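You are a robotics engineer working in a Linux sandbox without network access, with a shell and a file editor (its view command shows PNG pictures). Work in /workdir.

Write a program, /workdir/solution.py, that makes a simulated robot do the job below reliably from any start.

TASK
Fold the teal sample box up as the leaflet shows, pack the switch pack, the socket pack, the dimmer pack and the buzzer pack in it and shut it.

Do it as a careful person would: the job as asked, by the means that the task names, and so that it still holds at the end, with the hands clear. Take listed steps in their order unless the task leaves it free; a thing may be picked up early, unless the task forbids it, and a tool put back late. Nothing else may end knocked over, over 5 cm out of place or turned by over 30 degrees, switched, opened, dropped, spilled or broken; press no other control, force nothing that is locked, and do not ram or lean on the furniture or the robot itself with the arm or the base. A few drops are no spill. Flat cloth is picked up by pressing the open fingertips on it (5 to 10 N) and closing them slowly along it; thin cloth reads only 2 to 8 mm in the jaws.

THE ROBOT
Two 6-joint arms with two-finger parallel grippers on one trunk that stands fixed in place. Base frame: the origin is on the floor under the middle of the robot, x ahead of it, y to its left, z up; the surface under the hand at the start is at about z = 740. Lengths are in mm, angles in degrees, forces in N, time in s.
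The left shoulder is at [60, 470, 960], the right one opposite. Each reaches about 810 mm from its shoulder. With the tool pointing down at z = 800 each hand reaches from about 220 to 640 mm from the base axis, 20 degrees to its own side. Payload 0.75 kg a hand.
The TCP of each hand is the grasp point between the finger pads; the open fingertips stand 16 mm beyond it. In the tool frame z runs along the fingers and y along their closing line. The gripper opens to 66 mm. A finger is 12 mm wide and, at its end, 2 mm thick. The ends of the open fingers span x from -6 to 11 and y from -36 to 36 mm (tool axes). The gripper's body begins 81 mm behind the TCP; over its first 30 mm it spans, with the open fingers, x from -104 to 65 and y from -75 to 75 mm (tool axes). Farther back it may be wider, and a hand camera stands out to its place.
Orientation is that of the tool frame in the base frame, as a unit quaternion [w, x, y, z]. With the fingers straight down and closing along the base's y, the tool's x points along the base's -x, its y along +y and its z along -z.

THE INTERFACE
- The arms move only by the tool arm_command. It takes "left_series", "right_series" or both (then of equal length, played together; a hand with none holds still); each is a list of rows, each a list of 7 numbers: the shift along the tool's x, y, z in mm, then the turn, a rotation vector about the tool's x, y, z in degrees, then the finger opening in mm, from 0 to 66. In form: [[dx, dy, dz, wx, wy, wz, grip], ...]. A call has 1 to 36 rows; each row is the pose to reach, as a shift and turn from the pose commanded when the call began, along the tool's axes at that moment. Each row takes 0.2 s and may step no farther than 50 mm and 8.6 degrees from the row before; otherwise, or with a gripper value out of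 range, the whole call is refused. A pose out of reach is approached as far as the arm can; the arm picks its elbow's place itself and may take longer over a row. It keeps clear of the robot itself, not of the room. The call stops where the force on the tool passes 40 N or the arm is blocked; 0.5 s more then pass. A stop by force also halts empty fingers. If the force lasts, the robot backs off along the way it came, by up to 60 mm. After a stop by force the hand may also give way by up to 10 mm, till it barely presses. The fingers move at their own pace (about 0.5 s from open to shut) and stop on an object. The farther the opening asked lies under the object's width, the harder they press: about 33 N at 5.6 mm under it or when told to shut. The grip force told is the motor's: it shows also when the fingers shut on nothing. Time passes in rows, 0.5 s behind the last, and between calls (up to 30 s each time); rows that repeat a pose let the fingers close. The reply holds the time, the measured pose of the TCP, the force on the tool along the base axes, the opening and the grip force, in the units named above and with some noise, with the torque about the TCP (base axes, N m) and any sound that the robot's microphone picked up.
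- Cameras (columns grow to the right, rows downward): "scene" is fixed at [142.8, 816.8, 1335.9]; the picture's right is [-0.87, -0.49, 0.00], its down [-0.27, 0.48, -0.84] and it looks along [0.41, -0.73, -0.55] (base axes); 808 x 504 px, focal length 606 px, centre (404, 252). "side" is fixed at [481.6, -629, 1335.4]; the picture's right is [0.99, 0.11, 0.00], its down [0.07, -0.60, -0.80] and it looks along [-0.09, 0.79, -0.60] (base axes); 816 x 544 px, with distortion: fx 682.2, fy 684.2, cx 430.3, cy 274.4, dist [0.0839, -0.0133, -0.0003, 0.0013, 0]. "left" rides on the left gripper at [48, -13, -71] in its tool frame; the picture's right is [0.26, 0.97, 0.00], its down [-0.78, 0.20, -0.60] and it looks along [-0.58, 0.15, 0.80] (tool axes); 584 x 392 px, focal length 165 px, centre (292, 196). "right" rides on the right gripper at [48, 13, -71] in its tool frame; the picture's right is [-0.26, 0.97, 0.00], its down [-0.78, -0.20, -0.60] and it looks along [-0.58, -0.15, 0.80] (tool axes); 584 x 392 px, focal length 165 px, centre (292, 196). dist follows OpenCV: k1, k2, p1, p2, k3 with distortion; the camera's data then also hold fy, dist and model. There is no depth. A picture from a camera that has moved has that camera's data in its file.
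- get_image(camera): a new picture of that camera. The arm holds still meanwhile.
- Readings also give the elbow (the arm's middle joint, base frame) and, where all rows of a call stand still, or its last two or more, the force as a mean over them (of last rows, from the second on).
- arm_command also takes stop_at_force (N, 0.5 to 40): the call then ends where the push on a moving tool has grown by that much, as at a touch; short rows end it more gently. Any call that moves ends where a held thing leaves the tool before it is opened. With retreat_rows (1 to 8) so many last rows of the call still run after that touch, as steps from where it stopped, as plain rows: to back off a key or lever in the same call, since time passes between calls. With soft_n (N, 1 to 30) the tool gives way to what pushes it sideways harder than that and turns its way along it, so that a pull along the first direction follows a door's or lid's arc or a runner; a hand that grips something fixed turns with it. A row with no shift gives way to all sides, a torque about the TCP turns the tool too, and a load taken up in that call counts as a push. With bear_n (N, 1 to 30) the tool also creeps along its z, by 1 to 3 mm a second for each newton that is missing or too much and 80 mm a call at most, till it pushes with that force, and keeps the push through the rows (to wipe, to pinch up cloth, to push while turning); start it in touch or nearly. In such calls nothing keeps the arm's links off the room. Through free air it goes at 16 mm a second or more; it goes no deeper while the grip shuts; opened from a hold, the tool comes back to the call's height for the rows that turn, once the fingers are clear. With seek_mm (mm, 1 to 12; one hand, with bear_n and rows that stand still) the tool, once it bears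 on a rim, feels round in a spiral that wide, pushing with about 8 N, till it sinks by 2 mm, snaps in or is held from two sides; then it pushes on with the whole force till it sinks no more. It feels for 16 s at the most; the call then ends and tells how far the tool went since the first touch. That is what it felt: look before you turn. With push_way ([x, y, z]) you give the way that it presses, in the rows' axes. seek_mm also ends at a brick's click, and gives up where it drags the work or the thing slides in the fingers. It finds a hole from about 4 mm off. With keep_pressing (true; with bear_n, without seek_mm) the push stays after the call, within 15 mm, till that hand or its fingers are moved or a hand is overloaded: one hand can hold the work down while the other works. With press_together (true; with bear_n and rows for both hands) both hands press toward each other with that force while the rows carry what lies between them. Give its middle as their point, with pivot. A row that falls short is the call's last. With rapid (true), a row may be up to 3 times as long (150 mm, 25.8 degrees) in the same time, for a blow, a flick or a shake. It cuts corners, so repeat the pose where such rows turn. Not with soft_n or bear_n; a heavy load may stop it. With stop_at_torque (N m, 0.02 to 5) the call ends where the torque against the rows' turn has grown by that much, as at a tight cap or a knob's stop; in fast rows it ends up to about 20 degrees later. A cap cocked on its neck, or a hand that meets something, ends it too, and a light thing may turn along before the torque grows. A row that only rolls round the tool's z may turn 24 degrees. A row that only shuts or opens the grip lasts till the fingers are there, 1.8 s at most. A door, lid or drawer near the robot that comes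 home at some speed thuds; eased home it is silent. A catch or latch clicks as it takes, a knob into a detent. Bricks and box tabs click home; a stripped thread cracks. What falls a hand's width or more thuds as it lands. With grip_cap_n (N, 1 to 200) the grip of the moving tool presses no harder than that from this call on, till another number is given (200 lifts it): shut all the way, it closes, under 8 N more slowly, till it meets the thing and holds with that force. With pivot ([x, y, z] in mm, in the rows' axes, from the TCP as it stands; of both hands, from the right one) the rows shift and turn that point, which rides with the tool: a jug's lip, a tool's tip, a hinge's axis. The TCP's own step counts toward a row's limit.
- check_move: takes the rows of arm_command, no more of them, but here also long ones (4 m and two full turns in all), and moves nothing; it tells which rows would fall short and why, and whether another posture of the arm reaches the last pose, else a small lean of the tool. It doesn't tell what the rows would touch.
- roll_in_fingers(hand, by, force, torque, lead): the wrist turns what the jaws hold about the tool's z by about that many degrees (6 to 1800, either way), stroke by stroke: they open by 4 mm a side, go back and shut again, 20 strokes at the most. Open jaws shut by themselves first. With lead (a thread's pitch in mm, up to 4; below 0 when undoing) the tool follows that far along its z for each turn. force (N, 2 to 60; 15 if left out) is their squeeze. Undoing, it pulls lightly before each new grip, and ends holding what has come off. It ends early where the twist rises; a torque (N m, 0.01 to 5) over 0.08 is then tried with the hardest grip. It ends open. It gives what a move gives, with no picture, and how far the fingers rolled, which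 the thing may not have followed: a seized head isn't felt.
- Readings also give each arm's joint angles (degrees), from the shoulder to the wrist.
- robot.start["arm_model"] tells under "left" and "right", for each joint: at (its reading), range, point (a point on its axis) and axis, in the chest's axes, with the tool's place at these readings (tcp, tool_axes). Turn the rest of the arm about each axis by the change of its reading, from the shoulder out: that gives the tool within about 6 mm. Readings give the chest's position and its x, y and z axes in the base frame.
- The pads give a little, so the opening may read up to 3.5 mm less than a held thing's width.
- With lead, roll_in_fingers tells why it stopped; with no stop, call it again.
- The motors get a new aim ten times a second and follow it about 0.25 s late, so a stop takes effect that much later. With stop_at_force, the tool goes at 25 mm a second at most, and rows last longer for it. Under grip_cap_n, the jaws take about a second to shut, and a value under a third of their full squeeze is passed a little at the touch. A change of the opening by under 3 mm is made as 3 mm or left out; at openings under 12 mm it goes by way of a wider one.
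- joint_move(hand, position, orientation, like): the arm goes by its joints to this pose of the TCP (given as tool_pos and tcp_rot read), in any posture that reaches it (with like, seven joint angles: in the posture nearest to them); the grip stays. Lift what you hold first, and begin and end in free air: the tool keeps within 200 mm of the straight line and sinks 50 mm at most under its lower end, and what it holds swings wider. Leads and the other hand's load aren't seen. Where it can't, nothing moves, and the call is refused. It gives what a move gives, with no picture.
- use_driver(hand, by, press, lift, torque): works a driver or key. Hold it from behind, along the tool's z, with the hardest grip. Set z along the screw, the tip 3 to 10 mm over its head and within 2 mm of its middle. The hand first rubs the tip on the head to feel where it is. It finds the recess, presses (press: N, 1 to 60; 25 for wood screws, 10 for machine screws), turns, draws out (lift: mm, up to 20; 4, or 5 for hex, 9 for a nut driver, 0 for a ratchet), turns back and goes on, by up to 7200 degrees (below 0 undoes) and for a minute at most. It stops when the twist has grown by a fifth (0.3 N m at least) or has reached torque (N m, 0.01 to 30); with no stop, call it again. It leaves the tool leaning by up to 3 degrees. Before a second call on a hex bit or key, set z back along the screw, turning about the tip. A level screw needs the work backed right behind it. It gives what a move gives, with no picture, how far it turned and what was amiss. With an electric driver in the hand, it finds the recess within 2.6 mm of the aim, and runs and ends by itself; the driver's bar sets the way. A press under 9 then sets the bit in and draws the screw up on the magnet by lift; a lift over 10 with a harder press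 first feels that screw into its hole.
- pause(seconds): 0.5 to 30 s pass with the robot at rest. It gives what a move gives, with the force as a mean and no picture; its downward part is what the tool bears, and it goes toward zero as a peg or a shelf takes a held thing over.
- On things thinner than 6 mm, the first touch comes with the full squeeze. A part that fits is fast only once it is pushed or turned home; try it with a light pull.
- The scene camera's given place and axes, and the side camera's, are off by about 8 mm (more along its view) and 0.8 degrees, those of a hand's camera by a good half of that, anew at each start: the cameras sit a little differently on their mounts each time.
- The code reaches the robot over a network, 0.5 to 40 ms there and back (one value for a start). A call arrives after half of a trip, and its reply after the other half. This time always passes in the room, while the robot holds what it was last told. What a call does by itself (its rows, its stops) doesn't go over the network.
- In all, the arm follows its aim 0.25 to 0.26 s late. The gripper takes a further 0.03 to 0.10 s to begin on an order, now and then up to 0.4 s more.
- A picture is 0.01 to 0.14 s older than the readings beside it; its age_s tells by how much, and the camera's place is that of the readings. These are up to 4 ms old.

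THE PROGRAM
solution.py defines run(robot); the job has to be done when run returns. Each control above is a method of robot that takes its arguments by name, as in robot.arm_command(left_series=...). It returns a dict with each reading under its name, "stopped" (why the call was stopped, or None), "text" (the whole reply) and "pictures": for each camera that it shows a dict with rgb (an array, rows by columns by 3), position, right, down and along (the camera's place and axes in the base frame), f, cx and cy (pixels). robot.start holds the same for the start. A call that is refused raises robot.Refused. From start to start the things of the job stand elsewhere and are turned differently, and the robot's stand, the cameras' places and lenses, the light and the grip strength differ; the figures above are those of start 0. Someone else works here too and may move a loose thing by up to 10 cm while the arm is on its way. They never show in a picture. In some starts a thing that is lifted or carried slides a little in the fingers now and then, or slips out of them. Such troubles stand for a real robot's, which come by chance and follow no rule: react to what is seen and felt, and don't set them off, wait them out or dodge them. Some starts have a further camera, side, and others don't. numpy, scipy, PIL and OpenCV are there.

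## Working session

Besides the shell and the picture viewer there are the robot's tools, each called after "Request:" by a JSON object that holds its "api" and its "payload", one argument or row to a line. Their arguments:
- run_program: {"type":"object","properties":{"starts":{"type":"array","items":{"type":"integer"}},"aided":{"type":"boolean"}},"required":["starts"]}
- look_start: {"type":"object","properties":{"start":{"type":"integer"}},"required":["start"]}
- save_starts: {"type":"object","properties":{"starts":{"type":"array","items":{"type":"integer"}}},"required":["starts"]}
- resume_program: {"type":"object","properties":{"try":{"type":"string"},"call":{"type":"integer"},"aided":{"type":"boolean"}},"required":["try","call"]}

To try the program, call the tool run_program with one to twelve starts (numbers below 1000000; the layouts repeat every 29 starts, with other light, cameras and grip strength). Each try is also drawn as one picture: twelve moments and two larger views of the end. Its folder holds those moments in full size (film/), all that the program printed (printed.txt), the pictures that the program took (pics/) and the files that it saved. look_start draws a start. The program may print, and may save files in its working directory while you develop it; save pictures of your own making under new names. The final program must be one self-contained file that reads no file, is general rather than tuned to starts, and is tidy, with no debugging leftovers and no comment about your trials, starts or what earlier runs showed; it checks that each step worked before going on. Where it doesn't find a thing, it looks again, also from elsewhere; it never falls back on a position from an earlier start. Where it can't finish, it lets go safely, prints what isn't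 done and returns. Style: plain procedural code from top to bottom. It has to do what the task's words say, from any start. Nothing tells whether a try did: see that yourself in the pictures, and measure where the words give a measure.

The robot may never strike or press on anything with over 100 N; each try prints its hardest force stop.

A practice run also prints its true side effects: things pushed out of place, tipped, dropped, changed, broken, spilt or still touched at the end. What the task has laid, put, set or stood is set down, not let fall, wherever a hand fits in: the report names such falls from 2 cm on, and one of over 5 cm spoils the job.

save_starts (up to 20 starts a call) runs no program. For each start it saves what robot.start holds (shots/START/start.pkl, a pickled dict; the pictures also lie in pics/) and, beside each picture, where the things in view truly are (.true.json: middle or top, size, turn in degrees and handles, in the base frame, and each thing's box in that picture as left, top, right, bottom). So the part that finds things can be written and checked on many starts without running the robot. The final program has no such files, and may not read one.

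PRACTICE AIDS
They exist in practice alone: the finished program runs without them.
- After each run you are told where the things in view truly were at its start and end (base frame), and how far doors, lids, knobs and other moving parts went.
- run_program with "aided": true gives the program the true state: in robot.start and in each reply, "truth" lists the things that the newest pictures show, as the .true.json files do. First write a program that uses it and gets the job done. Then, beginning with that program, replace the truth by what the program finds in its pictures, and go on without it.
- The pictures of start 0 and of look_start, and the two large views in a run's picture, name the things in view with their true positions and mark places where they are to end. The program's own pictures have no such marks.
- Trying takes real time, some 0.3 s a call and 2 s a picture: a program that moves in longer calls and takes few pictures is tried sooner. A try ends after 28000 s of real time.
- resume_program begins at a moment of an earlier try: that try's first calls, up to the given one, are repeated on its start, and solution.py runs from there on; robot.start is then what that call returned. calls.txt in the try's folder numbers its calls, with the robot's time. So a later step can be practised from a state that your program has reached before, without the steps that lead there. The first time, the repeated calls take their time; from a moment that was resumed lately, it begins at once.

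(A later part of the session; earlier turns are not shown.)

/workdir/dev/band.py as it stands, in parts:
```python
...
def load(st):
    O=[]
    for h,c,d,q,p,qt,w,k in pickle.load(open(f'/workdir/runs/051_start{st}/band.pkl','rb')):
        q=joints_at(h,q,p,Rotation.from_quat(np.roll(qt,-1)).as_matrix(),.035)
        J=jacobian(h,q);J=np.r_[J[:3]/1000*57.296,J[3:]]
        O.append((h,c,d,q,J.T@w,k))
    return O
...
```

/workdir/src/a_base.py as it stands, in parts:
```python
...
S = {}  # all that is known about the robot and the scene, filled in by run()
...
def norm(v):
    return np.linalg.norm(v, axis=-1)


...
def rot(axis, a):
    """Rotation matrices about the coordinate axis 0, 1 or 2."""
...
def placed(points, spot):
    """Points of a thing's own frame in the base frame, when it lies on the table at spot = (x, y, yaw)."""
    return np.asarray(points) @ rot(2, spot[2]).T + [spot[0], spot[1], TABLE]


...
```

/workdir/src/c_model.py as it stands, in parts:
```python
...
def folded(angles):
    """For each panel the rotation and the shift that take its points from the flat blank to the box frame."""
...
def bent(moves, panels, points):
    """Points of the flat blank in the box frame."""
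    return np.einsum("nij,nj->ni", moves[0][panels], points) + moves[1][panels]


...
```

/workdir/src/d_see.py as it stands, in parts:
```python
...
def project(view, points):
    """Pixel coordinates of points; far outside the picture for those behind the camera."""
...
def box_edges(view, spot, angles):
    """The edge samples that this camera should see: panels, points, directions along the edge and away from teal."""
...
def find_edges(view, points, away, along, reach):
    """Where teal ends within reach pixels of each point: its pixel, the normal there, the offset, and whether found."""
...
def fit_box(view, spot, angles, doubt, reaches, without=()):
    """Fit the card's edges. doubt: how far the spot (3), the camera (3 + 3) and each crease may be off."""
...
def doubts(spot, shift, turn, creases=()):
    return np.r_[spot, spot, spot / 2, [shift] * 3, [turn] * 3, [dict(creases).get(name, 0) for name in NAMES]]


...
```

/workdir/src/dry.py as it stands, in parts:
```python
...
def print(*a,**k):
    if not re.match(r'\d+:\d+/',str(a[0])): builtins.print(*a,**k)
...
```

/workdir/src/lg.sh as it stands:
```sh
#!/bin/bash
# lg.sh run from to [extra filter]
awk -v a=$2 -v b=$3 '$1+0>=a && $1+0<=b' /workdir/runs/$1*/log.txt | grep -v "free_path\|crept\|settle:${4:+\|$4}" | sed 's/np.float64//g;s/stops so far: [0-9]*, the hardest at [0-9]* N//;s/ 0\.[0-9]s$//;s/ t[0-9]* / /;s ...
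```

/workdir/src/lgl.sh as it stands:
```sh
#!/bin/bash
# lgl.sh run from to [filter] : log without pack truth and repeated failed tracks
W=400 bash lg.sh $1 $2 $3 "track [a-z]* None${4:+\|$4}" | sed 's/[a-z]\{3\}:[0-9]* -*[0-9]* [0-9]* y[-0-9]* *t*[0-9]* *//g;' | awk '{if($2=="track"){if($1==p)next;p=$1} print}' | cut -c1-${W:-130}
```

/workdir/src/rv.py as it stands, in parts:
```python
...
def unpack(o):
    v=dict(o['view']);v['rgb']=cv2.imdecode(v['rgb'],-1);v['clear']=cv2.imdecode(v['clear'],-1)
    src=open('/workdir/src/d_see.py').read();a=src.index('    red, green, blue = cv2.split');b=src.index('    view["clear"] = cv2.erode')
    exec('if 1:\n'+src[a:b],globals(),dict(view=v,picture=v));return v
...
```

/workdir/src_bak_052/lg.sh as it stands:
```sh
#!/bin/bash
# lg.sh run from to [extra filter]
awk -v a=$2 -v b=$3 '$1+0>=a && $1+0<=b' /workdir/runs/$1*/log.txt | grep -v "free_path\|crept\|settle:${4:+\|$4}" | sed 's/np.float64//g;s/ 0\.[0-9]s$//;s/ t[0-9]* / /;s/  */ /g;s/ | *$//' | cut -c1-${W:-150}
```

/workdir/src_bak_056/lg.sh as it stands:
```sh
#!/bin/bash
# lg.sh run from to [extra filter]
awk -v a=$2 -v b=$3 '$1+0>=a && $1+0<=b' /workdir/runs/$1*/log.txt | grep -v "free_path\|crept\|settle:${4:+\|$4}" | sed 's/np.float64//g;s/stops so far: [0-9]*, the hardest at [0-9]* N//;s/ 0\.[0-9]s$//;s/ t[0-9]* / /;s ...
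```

```bash
cd /workdir/src; bash lgl.sh 057_start0 728 999 'travel\|pinch\|let_up\|carry' | head -64
```

```text
728 STEP 13 shut the lid
728 plan_for lid ('left', (1, 0), (1, -90))
730 track right d[-2.7 3.5 -0.2] at 386.4 135.1 -1.3 n106 s0.88 
731 swing_lid:1934 r +[13 -75 39] -[-10 -75 39] e3.8 w22.9 F17 | 
733 track left d[-0.5 0.6 0.0] at 385.9 135.7 -1.2 n135 s0.68 
734 swing_lid:1938 l +[-1 312 27] -[-1 259 65] e2.3 w65.8 F7 | 
735 swing_lid:1940 l +[1 76 52] -[1 22 91] e3.5 w66.0 F7 | LB=90 RB=90 BW=90 LID=51 
736 swing_lid:1942 l +[1 74 43] -[1 21 83] e4.1 w66.0 F7 | LID=58 
737 tuck_flap:1950 r +[10 -112 123] -[-12 -112 123] e3.6 w22.9 F9
738 tuck_flap:1951 l +[0 70 39] -[1 22 76] e2.1 w60.3 F7 | LID=63 
739 tuck_flap:1952 r +[12 -96 121] -[-11 -96 120] e5.7 w22.9 F15
743 tuck_flap:1954 r +[16 -52 83] -[-7 -52 83] e6.6 w22.9 F21 | BW=88 LID=67 FL=107 
744 tuck_flap:1956 r +[14 -53 74] -[-9 -53 74] e4.6 w22.9 F6
745 tuck_flap:1957 l +[1 74 38] -[1 23 70] e2.3 w60.3 F9 | BW=86 LID=75 FL=105 
746 tuck_flap:1956 r +[13 -55 67] -[-10 -55 67] e3.6 w22.9 F6 | LID=74 
747 tuck_flap:1957 l +[2 72 39] -[2 20 69] e2.6 w60.1 F9 | 386 135 y-1 z1 t0 BW=88 LID=75 FL=108 
748 tuck_flap:1956 r +[13 -56 63] -[-10 -56 63] e3.5 w22.9 F6
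749 tuck_flap:1957 l +[3 72 40] -[3 17 66] e3.5 w60.4 F19 | LID=79 
750 tuck_flap:1958 r +[11 -131 110] -[-12 -131 110] e1.1 w22.9 F18 | BW=89 FL=96 
751 tuck_flap:1959 l +[2 71 41] -[3 13 54] e3.9 w60.1 F15 | 386 135 y-2 z1 t0 LB=91 RB=91 BW=90 LID=88 FL=92 
752 press_lid:1965 l +[-3 80 46] -[-3 14 50] e3.4 w66.0 F12 | 385 135 y-1 z1 t0 LB=90 RB=90 BW=89 LID=94 FL=86 
753 press_lid:1966 l +[1 81 73] -[1 15 78] e1.4 w66.0 F9
754 shut_lid:1984 l +[-1 46 76] -[-1 -20 80] e1.0 w66.0 F17
755 press_lid:1965 l +[-2 45 52] -[-2 -21 57] e5.0 w66.0 F19 | 386 135 y-1 z1 t0 LB=91 RB=91 BW=90 LID=92 FL=88 
756 press_lid:1966 l +[-0 46 73] -[-0 -19 78] e1.4 w66.0 F10 | LB=89 RB=89 BW=88 LID=93 FL=86 
758 track left d[1.1 -1.0 -0.0] at 387.0 134.7 -1.2 n129 s0.63 LB=83/89 RB=82/89 LID=88/93~0.6
758 plan_for lid ('left', (1, 0), (1, -90))
760 track left d[0.6 0.0 0.1] at 387.2 134.9 -1.2 n110 s0.60 LB=83/89 RB=82/89 BW=82/88 FL=60/86
761 shut_lid:1992 l +[1 45 81] -[1 -21 86] e1.4 w66.0 F7
762 press_lid:1965 l +[-2 46 52] -[-2 -20 56] e4.7 w66.0 F18 | 386 135 y-2 z1 t0 LB=91 RB=91 BW=89 
763 press_lid:1966 l +[-0 49 74] -[0 -17 79] e1.0 w66.0 F8 | LB=90 RB=90 BW=88 LID=95 FL=85 
765 track left d[-0.1 -0.3 -0.2] at 387.1 134.6 -1.3 n130 s0.63 LB=83/90 RB=82/90 LID=88/95~0.6 FL=89/85
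765 plan_for lid ('left', (1, 0), (1, -90))
767 track left d[0.6 0.6 0.0] at 387.5 135.4 -1.2 n102 s0.64 RB=82/90 BW=82/88 FL=60/85
768 shut_lid:1992 l +[1 44 82] -[1 -22 86] e2.4 w65.8 F6
769 press_lid:1965 l +[-2 46 52] -[-2 -19 57] e5.2 w65.8 F20 | BW=90 LID=93 FL=87 
770 press_lid:1966 l +[-1 49 75] -[-1 -17 79] e2.0 w65.8 F9 | BW=88 LID=95 FL=85 
772 track left d[-0.3 -0.8 -0.0] at 387.2 134.6 -1.3 n130 s0.62 LB=82/90 RB=82/90 LID=88/95~0.6 FL=89/85
772 plan_for lid ('left', (1, 0), (1, -90))
774 track left d[0.6 0.5 0.1] at 387.6 135.2 -1.2 n98 s0.54 LB=82/90 RB=82/90 BW=82/88 FL=60/85
775 shut_lid:1992 l +[1 47 81] -[1 -19 86] e1.4 w65.8 F7
776 press_lid:1965 l +[-2 44 52] -[-2 -22 57] e5.3 w66.0 F23 | BW=90 LID=92 FL=88 
777 press_lid:1966 l +[-0 48 72] -[-0 -18 77] e1.0 w65.8 F9 | BW=88 LID=95 FL=85 
779 track left d[-0.2 -0.8 0.0] at 387.4 134.4 -1.2 n131 s0.63 LB=82/89 RB=82/89 LID=88/95~0.6 FL=90/85
779 plan_for lid ('left', (1, 0), (1, -90))
781 track left d[0.4 0.4 0.1] at 387.5 135.1 -1.3 n103 s0.64 LB=82/89 RB=82/89 BW=82/88 RW=103/98 FL=60/85
782 shut_lid:1992 l +[-0 44 82] -[-0 -21 87] e2.6 w65.8 F7
783 press_lid:1965 l +[-2 45 52] -[-1 -21 56] e4.9 w66.0 F23 | BW=90 LID=92 FL=88 
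784 press_lid:1966 l +[-1 47 72] -[-1 -18 76] e1.7 w65.8 F8 | BW=88 LID=95 FL=85 
786 track left d[-0.0 -0.7 -0.1] at 387.5 134.4 -1.4 n129 s0.62 LB=82/89 RB=83/89 LID=88/95~0.6 FL=90/85
786 plan_for lid ('left', (1, 0), (1, -90))
788 track left d[0.4 0.3 -0.0] at 387.6 134.8 -1.4 n101 s0.55 LB=82/89 RB=82/89 BW=81/88 RW=104/98 FL=60/85
789 shut_lid:1992 l +[1 45 81] -[1 -20 86] e1.6 w65.8 F6
790 press_lid:1965 l +[-2 44 52] -[-2 -21 57] e5.2 w66.0 F20 | BW=90 LID=92 FL=88 
791 press_lid:1966 l +[-1 48 73] -[-1 -18 77] e1.0 w65.8 F9 | BW=88 LID=95 FL=85 
793 track left d[-0.3 0.0 0.2] at 387.4 134.8 -1.2 n134 s0.64 LB=82/89 RB=82/89 LID=88/95~0.6 FL=90/85
```

```bash
cd /workdir/src; cat > ov.py <<'EOF'
# ov.py run:n[:t] ... overlay (t: true angles, else the logged fit) ; zoomed crops -> tmp/a.png
import sys;A_=sys.argv[1:];sys.argv=['x'];exec(open('/workdir/src/rv.py').read().split("if __name__")[0])
ims=[]
for a in A_:
    run,n,*t=a.split(':');O=[o for o in pickle.load(open(glob.glob(f'/workdir/runs/{run}*/obs.pkl')[0],'rb')) if o['n']==int(n)];o=O[0]
    v=unpack(o);A={**o['angles'],**(o['true'] if t else {})};S['angles']=A
    spot=np.r_[o['tb']['centre'][:2],o['tb']['yaw']] if t and t[0]=='T' else o['spot']
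    f=fit_box(v,spot,A,doubts(8,.5,.2,{}),(9,5,3,3)) or dict(view=v,spot=spot,angles=A,count=0,share=0)
    print(a,v['camera'],f['spot'],o['tb'] and (o['tb']['centre'],o['tb']['yaw']),f['count'],round(f['share'],2))
    v=f['view'];c=project(v,placed([0,20,25],f['spot']));k=float(np.clip(norm(placed([0,20,25],f['spot'])-v['at'])/v['f'][0]*1.7,1,4))
    big=cv2.resize((255*(v['rgb']/255.)**.7).astype(np.uint8),None,fx=k,fy=k,interpolation=cv2.INTER_CUBIC)
    P,fl,a,l=box_edges(v,f['spot'],f['angles']);t=rot(2,f['spot'][2]);px,nn,of,fo=find_edges(v,placed(bent(folded(f['angles']),P,fl),f['spot']),a@t.T,l@t.T,4)
    for p,q,oo,m in zip(px,fo,of,nn):
        cv2.circle(big,((p+.5)*k).round().astype(int).tolist(),2,(255,255,0) if q and abs(oo)<1.2 else (255,0,0),-1)
        if q: cv2.line(big,((p+.5)*k).round().astype(int).tolist(),((p+.5+m*oo)*k).round().astype(int).tolist(),(255,255,255),1)
    c=(c*k).astype(int);big=np.pad(big,((0,390),(0,560),(0,0)));x0=np.clip(c[0]-280,0,max(0,big.shape[1]-1120));y0=np.clip(c[1]-195,0,max(0,big.shape[0]-780));ims.append(big[y0:y0+390,x0:x0+560])
if len(ims)%2 and len(ims)>1: ims.append(ims[0]*0)
cv2.imwrite('/workdir/tmp/a.png',np.vstack([np.hstack(ims[i:i+2]) for i in range(0,len(ims),2)])[...,::-1])
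EOF
python3 ov.py 057_start0:758:t 057_start0:760:t
```

```text
057_start0:758:t left [386.9 135.   -1.2] ([386.0, 135.0, 741.0], -1.0) 117 0.74
057_start0:760:t left [388.2 136.3  -1.1] ([386.0, 135.0, 741.0], -1.0) 68 0.7
```

View /workdir/tmp/a.png

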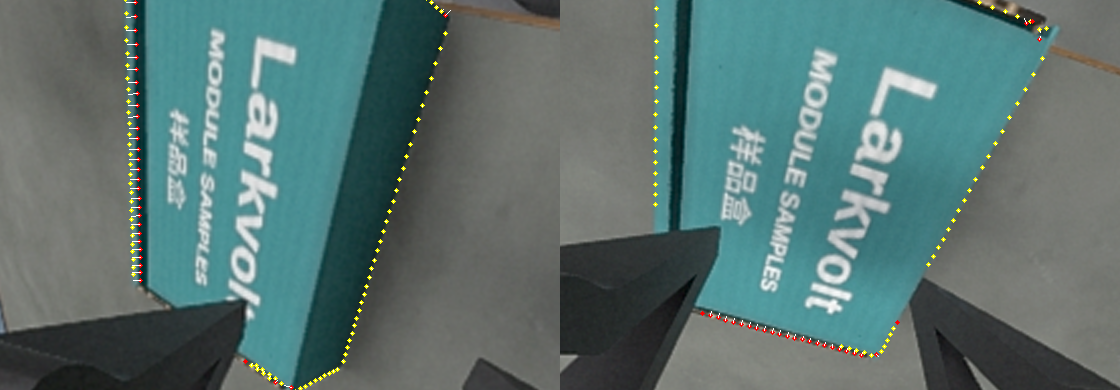

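```bash
cd /workdir/src; W=140 bash lgl.sh 057_start2 560 731 'lever\|pinch\|let_up' | grep -v "travel.*[0-9]$\|plan_for" | tail -42
```

```text
568 track left d[0.3 -1.5 -0.9] at 396.2 135.7 -1.6 n120 s0.78 LW=3/2~2.9
579 track left d[-0.1 0.2 -0.0] at 396.1 135.9 -1.6 n123 s0.79 LW=29/28~0.8
591 track left d[0.3 -0.6 -0.1] at 396.4 135.2 -1.7 n120 s0.78 LW=73/73~0.4
604 track left d[-0.2 -1.3 -0.6] at 396.2 134.0 -2.3 n154 s0.82 LW=95/95~0.4
606 track left d[-0.2 0.8 0.1] at 395.9 134.8 -2.2 n145 s0.87 
622 track left d[-1.3 -0.8 0.9] at 394.6 134.0 -1.4 n139 s0.90 RW=16/17~2.0
633 track left d[-2.1 -2.1 2.2] at 392.5 131.9 0.8 n139 s0.90 RW=46/46~0.5
645 track left d[-0.1 -1.0 0.5] at 392.3 131.0 1.4 n115 s0.88 RW=81/81~0.3
658 track left d[0.5 0.9 -0.3] at 392.8 131.9 1.1 n140 s0.92 RW=97/98~0.3
660 track left d[-0.0 -0.2 -0.2] at 392.8 131.7 0.8 n82 s0.90 
671 track left d[-0.0 -0.4 0.0] at 392.8 131.3 0.9 n82 s0.92 FL=28/29~1.5
681 track left d[0.3 -0.2 0.0] at 393.0 131.1 0.9 n78 s0.88 FL=50/51~0.9
694 travel:1284 l +[25 58 150] -[-20 10 150] e4.5 w65.1 F17 | 358 20 y-10 z1 t0 BW=48 LID=3 FL=69 
698 travel:1284 l +[-19 77 100] -[-8 21 131] e5.7 w64.9 F13 | 295 -145 y-10 z2 t0 BW=29 LID=-0 FL=65 
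702 travel:1284 l +[68 42 99] -[3 44 102] e0.0 w65.1 F17 | 284 -310 y-23 z22 t11 BW=36 FL=39 STOP stopped in row 28 (left hand): the arm was
703 travel:1288 l +[68 40 144] -[3 42 146] e14.4 w64.9 F7 | 287 -296 y-23 z2 t0 BW=39 FL=45 
704 travel:1284 l +[43 23 118] -[-22 36 115] e19.5 w65.7 F12 | 281 -304 y-24 z2 t1 LS=90 BW=38 LID=1 FL=100 
708 track left d[-7.1 -12.0 -4.5] at 271.1 -303.5 -29.5 n42 s0.53 BW=72/37 RW=120/98 FL=92/100~1.7
709 travel:1284 l +[-311 600 238] -[-280 543 239] e4.4 w64.9 F7 | 280 -304 y-23 z1 t0 
710 travel:1284 r +[1 26 144] -[1 -2 163] e6.1 w34.0 F15 | BW=36 
722 travel:1284 r +[-13 0 144] -[13 59 157] e0.9 w65.9 F13 | FL=58 
```

```bash
cd /workdir/src; W=140 bash lgl.sh 057_start2 681 695; python3 ov.py 057_start2:681:t 057_start2:693:T
```

```text
681 track left d[0.3 -0.2 0.0] at 393.0 131.1 0.9 n78 s0.88 FL=50/51~0.9
681 plan_for flap ('left', (-1, 0), None)
682 lever:1662 l +[-2 281 48] -[-2 215 48] e2.2 w65.9 F6
684 lever:1665 l +[1 280 25] -[1 214 25] e1.4 w65.9 F6
685 lever:1667 l +[-0 276 5] -[-0 210 5] e1.9 w65.9 F10
688 lever:1669 l +[-3 276 1] -[-3 211 1] e4.3 w65.7 F15
689 lever:1670 l +[-4 267 1] -[-3 211 1] e4.4 w56.1 F13 | FL=58 
690 lever:1676 l +[-3 239 25] -[-3 211 3] e4.3 w35.3 F26 | FL=116 
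691 lever:1680 l +[-2 265 12] -[-3 212 2] e3.5 w54.4 F20 | FL=71 
692 lever:1683 l +[-0 276 89] -[-0 211 89] e0.8 w64.9 F9 | 391 136 y2 z1 t0 BW=30 FL=58 
694 travel:1284 l +[25 58 150] -[-20 10 150] e4.5 w65.1 F17 | 358 20 y-10 z1 t0 BW=48 LID=3 FL=69 
057_start2:681:t left [393.5 131.4   1. ] ([390.0, 147.0, 778.0], 2.0) 79 0.89
057_start2:693:T left [391. 136.   2.] ([391.0, 136.0, 741.0], 2.0) 0 0
```

View /workdir/tmp/a.png

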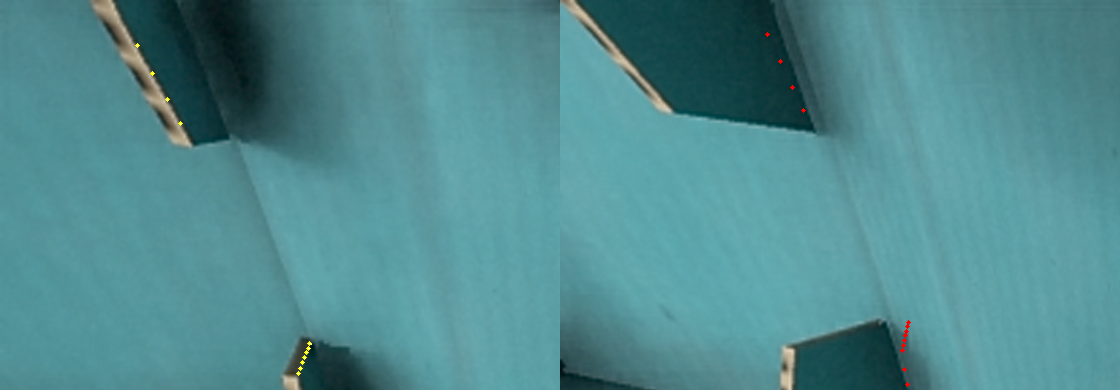

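```bash
cd /workdir/src; W=140 bash lgl.sh 057_start4 279 599 'lever\|pinch\|let_up\|bear' | grep -v "travel.*[0-9]$\|plan_for" | tail -75
```

```text
441 roll_over:1760 r +[44 -139 68] -[44 -168 41] e7.1 w40.0 F9
444 roll_over:1762 r +[47 -47 62] -[47 -78 35] e6.2 w41.0 F22 | 347 72 y-19 z2 t0 RS=77 LF=90 FW=71 WT=34 IW=72 
453 squeeze_shut:1775 r +[40 -59 27] -[40 -67 27] e4.4 w8.0 F22 | 346 71 y-19 z4 t1 RS=68 LF=90 RF=-24 WT=57 IW=122 
454 seat_tabs:1787 r +[41 -59 26] -[41 -68 26] e0.4 w8.3 F12 | 346 71 y-19 z3 t1 WT=59 IW=121 
457 travel:1284 l +[-59 -65 87] -[-59 -65 87] e2.9 w0.0 F15 | 345 71 y-19 z3 t1 
458 seat_tabs:1795 l +[-60 -62 64] -[-60 -62 64] e0.8 w0.0 F7 | RF=-25 
459 seat_tabs:1797 l +[-59 -62 56] -[-59 -62 56] e3.8 w0.0 F10 | 345 70 y-19 z3 t1 RS=69 WT=60 
460 seat_tabs:1800 l +[-59 -61 56] -[-59 -61 56] e3.7 w0.0 F19 | IW=119 
461 seat_tabs:1800 l +[-59 -61 56] -[-59 -61 56] e3.5 w0.0 F25 | 345 70 y-19 z4 t1 WT=62 IW=117 
462 seat_tabs:1800 l +[-59 -61 56] -[-59 -61 56] e3.3 w0.0 F28 | WT=64 IW=115 left hand out of reach, approached as far as the arm can: row 
463 seat_tabs:1803 r +[39 -58 24] -[39 -74 24] e2.5 w15.7 F3 | 346 68 y-20 z3 t1 WT=69 IW=106 
464 seat_tabs:1804 l +[-56 -63 75] -[-56 -63 75] e9.1 w0.0 F9 | 345 67 y-20 z4 t2 RF=-26 WT=61 IW=108 
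465 seat_tabs:1807 l +[-70 -42 143] -[-70 -42 143] e5.3 w0.0 F15
466 travel:1284 l +[-144 269 236] -[-124 206 237] e3.1 w65.9 F12 | WT=60 IW=109 
467 roll_front:1832 r +[39 -57 26] -[39 -73 27] e2.4 w16.3 F14 | 345 67 y-20 z5 t2 RS=68 WT=59 
468 roll_front:1833 r +[40 -36 109] -[41 -92 109] e10.3 w56.3 F7 | 347 67 y-20 z3 t1 LS=83 RS=70 LF=85 RF=-23 FW=52 WT=37 IW=76 
469 track right d[5.5 -0.9 -0.7] at 353.7 70.2 -19.1 n77 s0.74 LF=90/85 RF=90/-23 WT=29/37 IW=67/76
472 track left d[-1.5 -1.5 0.0] at 352.3 68.7 -19.0 n105 s0.67 LF=89/85 RF=90/-23 WT=32/37 IW=69/76
473 hold_down:1627 l +[-23 11 8] -[-23 11 8] e2.2 w0.0 F6
475 hold_down:1630 l +[-28 13 4] -[-28 13 4] e4.7 w0.0 F21 | 347 67 y-20 z1 t0 RS=79 
477 track right d[-3.5 -2.5 -0.4] at 348.8 66.2 -19.4 n87 s0.69 LF=89/85 RF=90/-22 WT=30/37 IW=68/76
478 roll_over:1760 r +[44 -140 64] -[44 -169 37] e3.4 w40.0 F6
480 roll_over:1762 r +[45 -47 61] -[45 -78 34] e6.4 w40.6 F21 | 347 67 y-20 z2 t0 RS=77 LF=89 FW=71 WT=35 IW=72 
489 squeeze_shut:1775 r +[43 -60 27] -[43 -68 27] e2.3 w8.0 F29 | RS=69 LF=90 FW=90 WT=58 IW=122 
490 seat_tabs:1787 r +[43 -60 27] -[43 -68 27] e0.6 w8.3 F15
494 seat_tabs:1795 l +[-59 -60 64] -[-59 -60 64] e1.7 w0.0 F7
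497 seat_tabs:1797 l +[-58 -60 56] -[-58 -60 56] e4.0 w0.0 F10
498 seat_tabs:1800 l +[-58 -60 56] -[-58 -60 56] e4.0 w0.0 F14 | WT=61 IW=119 
499 seat_tabs:1800 l +[-58 -60 55] -[-58 -60 55] e3.7 w0.0 F22 | WT=64 IW=116 
500 seat_tabs:1800 l +[-58 -60 55] -[-58 -60 55] e3.2 w0.0 F27 | WT=69 IW=111 left hand out of reach, approached as far as the arm can: row 
501 seat_tabs:1803 r +[43 -58 20] -[43 -74 21] e5.4 w15.7 F5 | 347 65 y-20 z4 t1 RF=-25 WT=82 IW=99 heard: click, click 
502 seat_tabs:1804 l +[-55 -63 73] -[-55 -63 73] e8.1 w0.0 F8 | 346 65 y-20 z4 t1 FW=90 WT=81 
503 seat_tabs:1807 l +[-70 -42 141] -[-70 -42 141] e3.9 w0.0 F15
505 roll_front:1832 r +[43 -57 20] -[43 -73 20] e0.6 w15.7 F8
506 roll_front:1833 r +[44 -34 105] -[44 -90 104] e10.1 w55.7 F8
507 track right d[3.2 1.7 -0.2] at 352.0 67.9 -19.6 n74 s0.80 RF=82/-26 WT=76/81 IW=103/98
507 STEP 7 fold the back wall up
508 track right d[-2.0 -1.5 -0.1] at 350.0 66.4 -19.7 n48 s0.63 RS=89/69 RF=90/-26 LB=88/86~8.0 RB=84/87~1.0 WT=76/81 IW=103/98
510 track right d[-1.2 0.1 -0.2] at 348.8 66.5 -19.8 n117 s0.70 RS=89/69 RF=90/-26 LB=87/86~0.8 RB=74/87~2.2 WT=76/81 IW=103/98
512 track right d[0.9 0.1 0.1] at 349.7 66.7 -19.8 n87 s0.81 RS=89/69 RF=90/-26 RB=74/87 WT=76/81 IW=103/98
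513 hold_down:1627 r +[-60 -159 13] -[-60 -159 13] e3.3 w0.0 F5
516 hold_down:1630 r +[-59 -162 2] -[-59 -162 2] e5.5 w0.0 F22
518 track left d[0.5 -3.1 0.5] at 350.2 63.6 -19.3 n75 s0.80 RS=89/69 RB=76/87 WT=76/81 IW=103/98
519 fold_ear:1727 l +[48 93 70] -[39 58 70] e2.4 w36.2 F15
523 fold_ear:1730 l +[77 27 25] -[80 27 25] e3.6 w2.2 F29 | 360 41 y-6 z22 t15 RS=80 RF=-52 RB=155 BW=14 
524 fold_ear:1732 l +[51 68 36] -[51 65 36] e11.8 w2.9 F20 | 359 45 y-14 z24 t6 RS=76 RB=83 BW=1 LID=1 
525 fold_ear:1734 l +[44 87 96] -[43 50 95] e2.1 w36.2 F9 | 361 45 y-13 z20 t6 
526 track left d[27.7 -15.0 9.4] at 377.9 48.6 -9.9 n56 s0.52 RS=89/76 RB=84/83~0.8 WT=76/81 IW=103/98
527 fold_ear:1727 l +[45 88 71] -[41 52 71] e1.5 w36.2 F20
531 fold_ear:1730 l +[75 26 25] -[76 26 25] e2.5 w1.9 F29 | 415 -6 y25 z16 t7 RF=-41 RB=133 BW=5 
532 fold_ear:1732 l +[44 66 29] -[44 64 29] e3.2 w1.9 F21 | 402 6 y19 z11 t5 RS=77 RB=58 BW=-1 
533 fold_ear:1734 l +[44 86 97] -[43 51 96] e1.4 w35.8 F9 | 403 7 y19 z3 t1 RB=72 BW=1 
536 track left d[29.5 -39.4 29.8] at 407.4 9.2 19.9 n102 s0.66 RS=89/77 RB=88/72~7.9 WT=76/81 IW=103/98
538 track left d[6.6 2.8 -0.1] at 414.0 12.1 19.9 n57 s0.71 RS=89/77 RB=72/72~0.8 WT=76/81 IW=103/98
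540 track left d[-6.1 -0.7 0.2] at 407.9 11.4 20.1 n80 s0.82 RS=89/77 WT=76/81 IW=103/98
541 fold_ear:1727 l +[52 95 72] -[40 61 72] e1.2 w35.8 F7
548 fold_ear:1730 l +[81 26 28] -[82 26 28] e2.5 w1.9 F23 | 434 -2 y37 z14 t10 RS=84 RF=-58 RB=155 BW=9 
549 fold_ear:1732 l +[45 66 32] -[45 64 32] e5.4 w1.9 F22 | 432 -5 y35 z6 t1 RS=79 RB=73 BW=-1 
550 fold_ear:1734 l +[44 86 98] -[43 50 98] e1.2 w36.2 F9 | 432 -4 y36 z3 t1 BW=0 LW=1 
551 track left d[29.2 -11.2 16.3] at 437.1 0.2 36.3 n80 s0.78 RS=89/79 RB=72/73~0.8 WT=76/81 IW=103/98
557 track right d[-0.9 -3.0 -0.1] at 436.2 -2.8 36.2 n183 s0.82 RS=89/79 WT=76/81 IW=103/98
558 hold_down:1627 r +[-56 -162 10] -[-56 -162 10] e1.4 w0.0 F5
559 hold_down:1630 r +[-59 -162 2] -[-59 -162 2] e5.6 w0.0 F21
560 fold_ear:1727 l +[52 97 70] -[39 63 70] e2.3 w36.2 F7
567 fold_ear:1730 l +[77 28 26] -[80 27 26] e3.8 w3.2 F35 | 446 -2 y43 z11 t8 RS=84 RF=-63 RB=157 BW=8 
568 fold_ear:1732 l +[45 68 28] -[45 66 28] e2.1 w1.9 F24 | 444 -6 y41 z3 t1 RS=80 RB=82 BW=-1 
569 fold_ear:1734 l +[46 86 98] -[44 50 98] e2.5 w35.5 F9
570 track left d[12.8 -0.7 5.9] at 448.9 -3.5 42.1 n80 s0.82 RS=89/80 RB=82/82~0.6 WT=76/80 IW=103/98
570 better_spot (['dimmer pack'], [array([410., 80., 0.])]) 1.0s
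571 best_carry dimmer pack ('right', (180, 0), array([ 545., -255., 120.]))
572 travel:1284 l +[137 383 235] -[94 333 236] e2.0 w65.9 F13 | RF=-52 
574 best_carry dimmer pack ('right', (90, 0), array([ 545., -255., 120.]))
580 best_carry dimmer pack ('right', (90, 0), array([ 545., -255., 120.]))
586 best_carry dimmer pack ('right', (90, 0), array([ 545., -255., 120.]))
592 best_carry dimmer pack ('right', (90, 0), array([ 545., -255., 120.]))
```

```bash
cd /workdir/src; W=150 bash lgl.sh 057_start4 279 441 'lever\|pinch\|let_up' | grep -v "travel.*[0-9]$\|plan_for\|bear.*[0-9]$" | grep "RF=\|lift_front\|slide_box\|better\|STEP" | head -36; echo; W=150 bash lgl.sh 057_start4 574 582
```

```text
279 STEP 6 roll the front wall over
284 track left d[0.0 -1.6 0.0] at 352.1 118.0 -20.8 n114 s0.90 RF=79/-24
294 track left d[-0.0 3.0 0.2] at 352.1 120.9 -20.6 n109 s0.88 RF=79/-24 IW=16/20~1.6
304 track left d[-0.0 1.2 -0.1] at 352.0 122.1 -20.7 n115 s0.78 RF=79/-24 IW=33/34~1.3
316 track left d[0.5 0.6 0.1] at 352.5 122.7 -20.6 n117 s0.75 RF=80/-24 IW=49/52~1.2
329 track left d[0.8 4.5 -0.2] at 353.3 127.2 -20.8 n116 s0.73 RF=80/-24 IW=55/56~1.1
329 better_spot ([], [array([350., 80., -15.])]) 2.2s
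331 track left d[-0.1 0.0 -0.0] at 353.3 127.2 -20.9 n59 s0.72 RF=80/-24
332 slide_box:1576 l +[102 1 69] -[67 1 69] e1.1 w35.2 F4
335 slide_box:1578 l +[97 -36 17] -[95 -36 17] e2.6 w1.9 F26 | 344 79 y-16 z4 t1 FW=-5 
336 slide_box:1582 l +[98 -2 94] -[68 -1 94] e2.5 w29.8 F9 | 344 79 y-16 z3 t1 RS=80 
337 track left d[1.1 0.8 -0.6] at 349.0 82.0 -15.8 n65 s0.70 RF=80/-24 FW=-0/-5
340 track left d[-0.5 -1.4 0.5] at 348.5 80.6 -15.3 n112 s0.84 RF=80/-24 FW=-0/-5
344 track right d[-0.6 -1.3 -0.1] at 347.9 79.3 -15.4 n95 s0.68 RF=80/-24
345 lift_front:1749 r +[44 -121 44] -[45 -167 5] e1.3 w60.2 F9
349 lift_front:1751 r +[45 -84 43] -[45 -130 5] e1.0 w60.2 F12
350 lift_front:1752 r +[44 -82 45] -[44 -128 6] e2.9 w60.5 F9
351 lift_front:1753 r +[46 -75 66] -[45 -121 26] e1.3 w60.5 F10 | FW=20 WT=4 IW=64 
352 lift_front:1754 r +[47 -26 97] -[47 -71 57] e17.6 w60.2 F15 | LF=93 FW=53 WT=9 IW=104 
353 lift_front:1755 r +[42 -87 129] -[42 -133 90] e2.2 w60.2 F8 | LF=77 FW=22 WT=1 IW=59 
354 track right d[-2.4 -2.8 0.3] at 345.5 76.5 -15.1 n84 s0.60 LF=81/77 RF=80/-24 FW=40/22~1.6
362 bear:335 r +[44 -42 44] -[44 -74 36] e2.6 w32.6 F21 | 342 79 y-17 z2 t0 LS=90 RS=79 LF=89 RF=-30 FW=79 WT=1 IW=122 
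365 bear:335 r +[43 -43 40] -[43 -72 40] e6.1 w29.8 F24 | 341 78 y-17 z2 t1 RF=-31 FW=84 WT=2 
366 bear:335 r +[42 -45 39] -[41 -72 38] e5.0 w26.9 F20 | 340 78 y-18 z2 t1 RF=-34 FW=86 IW=131 
367 bear:335 r +[40 -49 35] -[40 -72 35] e7.8 w22.4 F24 | 339 77 y-18 z3 t1 RF=-36 FW=88 WT=8 IW=135 
369 bear:335 r +[39 -58 13] -[39 -78 14] e17.3 w19.8 F17 | 335 74 y-21 z3 t1 RS=79 RF=-49 FW=91 WT=34 IW=131 
370 squeeze_shut:1775 r +[42 -67 12] -[42 -76 12] e17.4 w8.6 F10 | 336 74 y-20 z3 t1 RS=76 RF=-44 WT=56 IW=123 
371 seat_tabs:1787 r +[43 -68 12] -[43 -76 12] e1.2 w8.6 F10 | 337 73 y-19 z3 t1 RF=-43 
386 roll_front:1833 r +[42 -41 95] -[40 -97 95] e12.5 w56.3 F8 | 344 78 y-19 z2 t1 LS=80 RS=74 LF=84 RF=-24 FW=52 WT=32 IW=76 
387 track right d[4.2 4.0 -3.3] at 349.7 80.7 -18.5 n68 s0.74 LF=90/84 RF=90/-24 IW=68/76
389 track left d[-1.2 -0.6 -0.0] at 348.5 80.1 -18.5 n128 s0.85 LF=90/84 RF=89/-24
395 track right d[-1.7 -2.9 -0.1] at 346.8 77.2 -18.7 n87 s0.68 LF=90/84 RF=89/-24 IW=71/76
403 bear:335 r +[45 -42 47] -[45 -74 33] e2.5 w34.2 F2 | 345 78 y-19 z2 t1 LS=90 RS=74 LF=89 RF=-22 FW=76 WT=20 IW=103 
404 bear:335 r +[45 -43 50] -[45 -71 44] e9.5 w28.8 F21 | 345 79 y-19 z5 t3 RS=71 LF=91 RF=-24 FW=79 WT=12 IW=113 BW=3 
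409 bear:335 r +[42 -44 43] -[42 -70 43] e9.4 w25.6 F20 | 343 80 y-20 z3 t1 LS=91 RS=73 RF=-27 FW=84 WT=14 IW=119 
412 bear:335 r +[49 -52 30] -[49 -75 30] e7.9 w23.0 F8 | 345 70 y-19 z3 t1 RS=68 RF=-22 FW=88 WT=40 IW=113 

574 best_carry dimmer pack ('right', (90, 0), array([ 545., -255., 120.]))
575 travel:1284 r +[-27 -99 74] -[-81 -99 73] e1.1 w54.4 F16
579 travel:1284 r +[-53 -67 170] -[-55 -133 170] e0.4 w65.9 F23
580 best_carry dimmer pack ('right', (90, 0), array([ 545., -255., 120.]))
581 travel:1284 r +[-28 -98 75] -[-82 -98 75] e1.3 w54.4 F23
```

```bash
cd /workdir/src; W=150 bash lgl.sh 057_start4 204 280 'lever\|let_up' | grep "RF=\|STEP\|plan_for\|STOP" | head -36; python3 ov.py 057_start4:284:t 057_start4:284 057_start4:508 057_start4:510:t
```

```text
204 STEP 2 turn the left front ear in
204 plan_for left front ear ('left', (-1, 12), ((55, -158, 3.0), 0, 20, 90))
219 STEP 3 turn the right front ear in
220 plan_for right front ear ('left', (-1, 12), ((-55, -158, 3.0), 0, 20, 180))
233 pinch:1503 l +[85 -108 24] -[87 -108 24] e4.8 w1.9 F14 | 363 98 y-29 z3 t1 RS=88 RF=-1 FW=1 BW=-1 
235 fold_ear:1730 l +[59 -100 26] -[61 -101 26] e77.5 w1.9 F32 | RS=90 RF=36 FW=-1 left hand out of reach, approached as far as the arm can: row 2 (ro
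237 fold_ear:1732 l +[95 -82 38] -[97 -81 38] e56.0 w1.9 F16 | 346 114 y-21 z20 t4 RS=86 RF=-32 FW=-8 WT=5 IW=7 
238 fold_ear:1734 l +[92 -85 39] -[101 -77 39] e0.0 w11.8 F3 | 347 116 y-21 z2 t0 RS=80 RF=-25 FW=-0 WT=-0 IW=0 BW=-0 STOP stopped in row 1 (right han
241 track left d[-18.5 17.7 7.5] at 349.7 117.6 -20.5 n117 s0.94 RF=84/-24~8.0
243 track left d[1.4 0.4 0.4] at 351.0 117.9 -20.2 n92 s0.84 RF=84/-24~8.0
243 STEP 4 turn the left back ear in
243 plan_for left back ear ('left', (1, 12), ((-55, -158, 3.0), 0, 20, 180))
246 track left d[-0.7 -0.8 -0.3] at 350.4 117.2 -20.4 n87 s0.95 RF=84/-24
255 track left d[-0.6 1.1 -0.6] at 349.8 118.3 -21.0 n156 s0.85 RF=84/-24 LB=85/85~0.5
255 plan_for left back ear ('left', (1, 12), ((-55, -158, 3.0), 0, 20, 180))
262 track left d[1.3 0.5 -0.0] at 351.2 118.8 -21.0 n164 s0.88 RF=84/-24 LB=86/87~0.6
262 STEP 5 turn the right back ear in
262 plan_for right back ear ('left', (1, 0), ((-55, -158, 3.0), 0, 20, 180))
272 plan_for right back ear ('left', (1, 0), ((-55, -158, 3.0), 0, 20, 180))
279 STEP 6 roll the front wall over
057_start4:284:t left [352.2 121.2 -20.9] ([348.0, 117.0, 743.0], -21.0) 100 0.66
057_start4:284 left [351.3 118.7 -20.4] ([348.0, 117.0, 743.0], -21.0) 78 0.62
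057_start4:508 right [349.5  65.7 -19.6] ([346.0, 65.0, 744.0], -20.0) 46 0.61
057_start4:510:t right [349.3  67.2 -19.4] ([346.0, 65.0, 744.0], -20.0) 166 0.88
```

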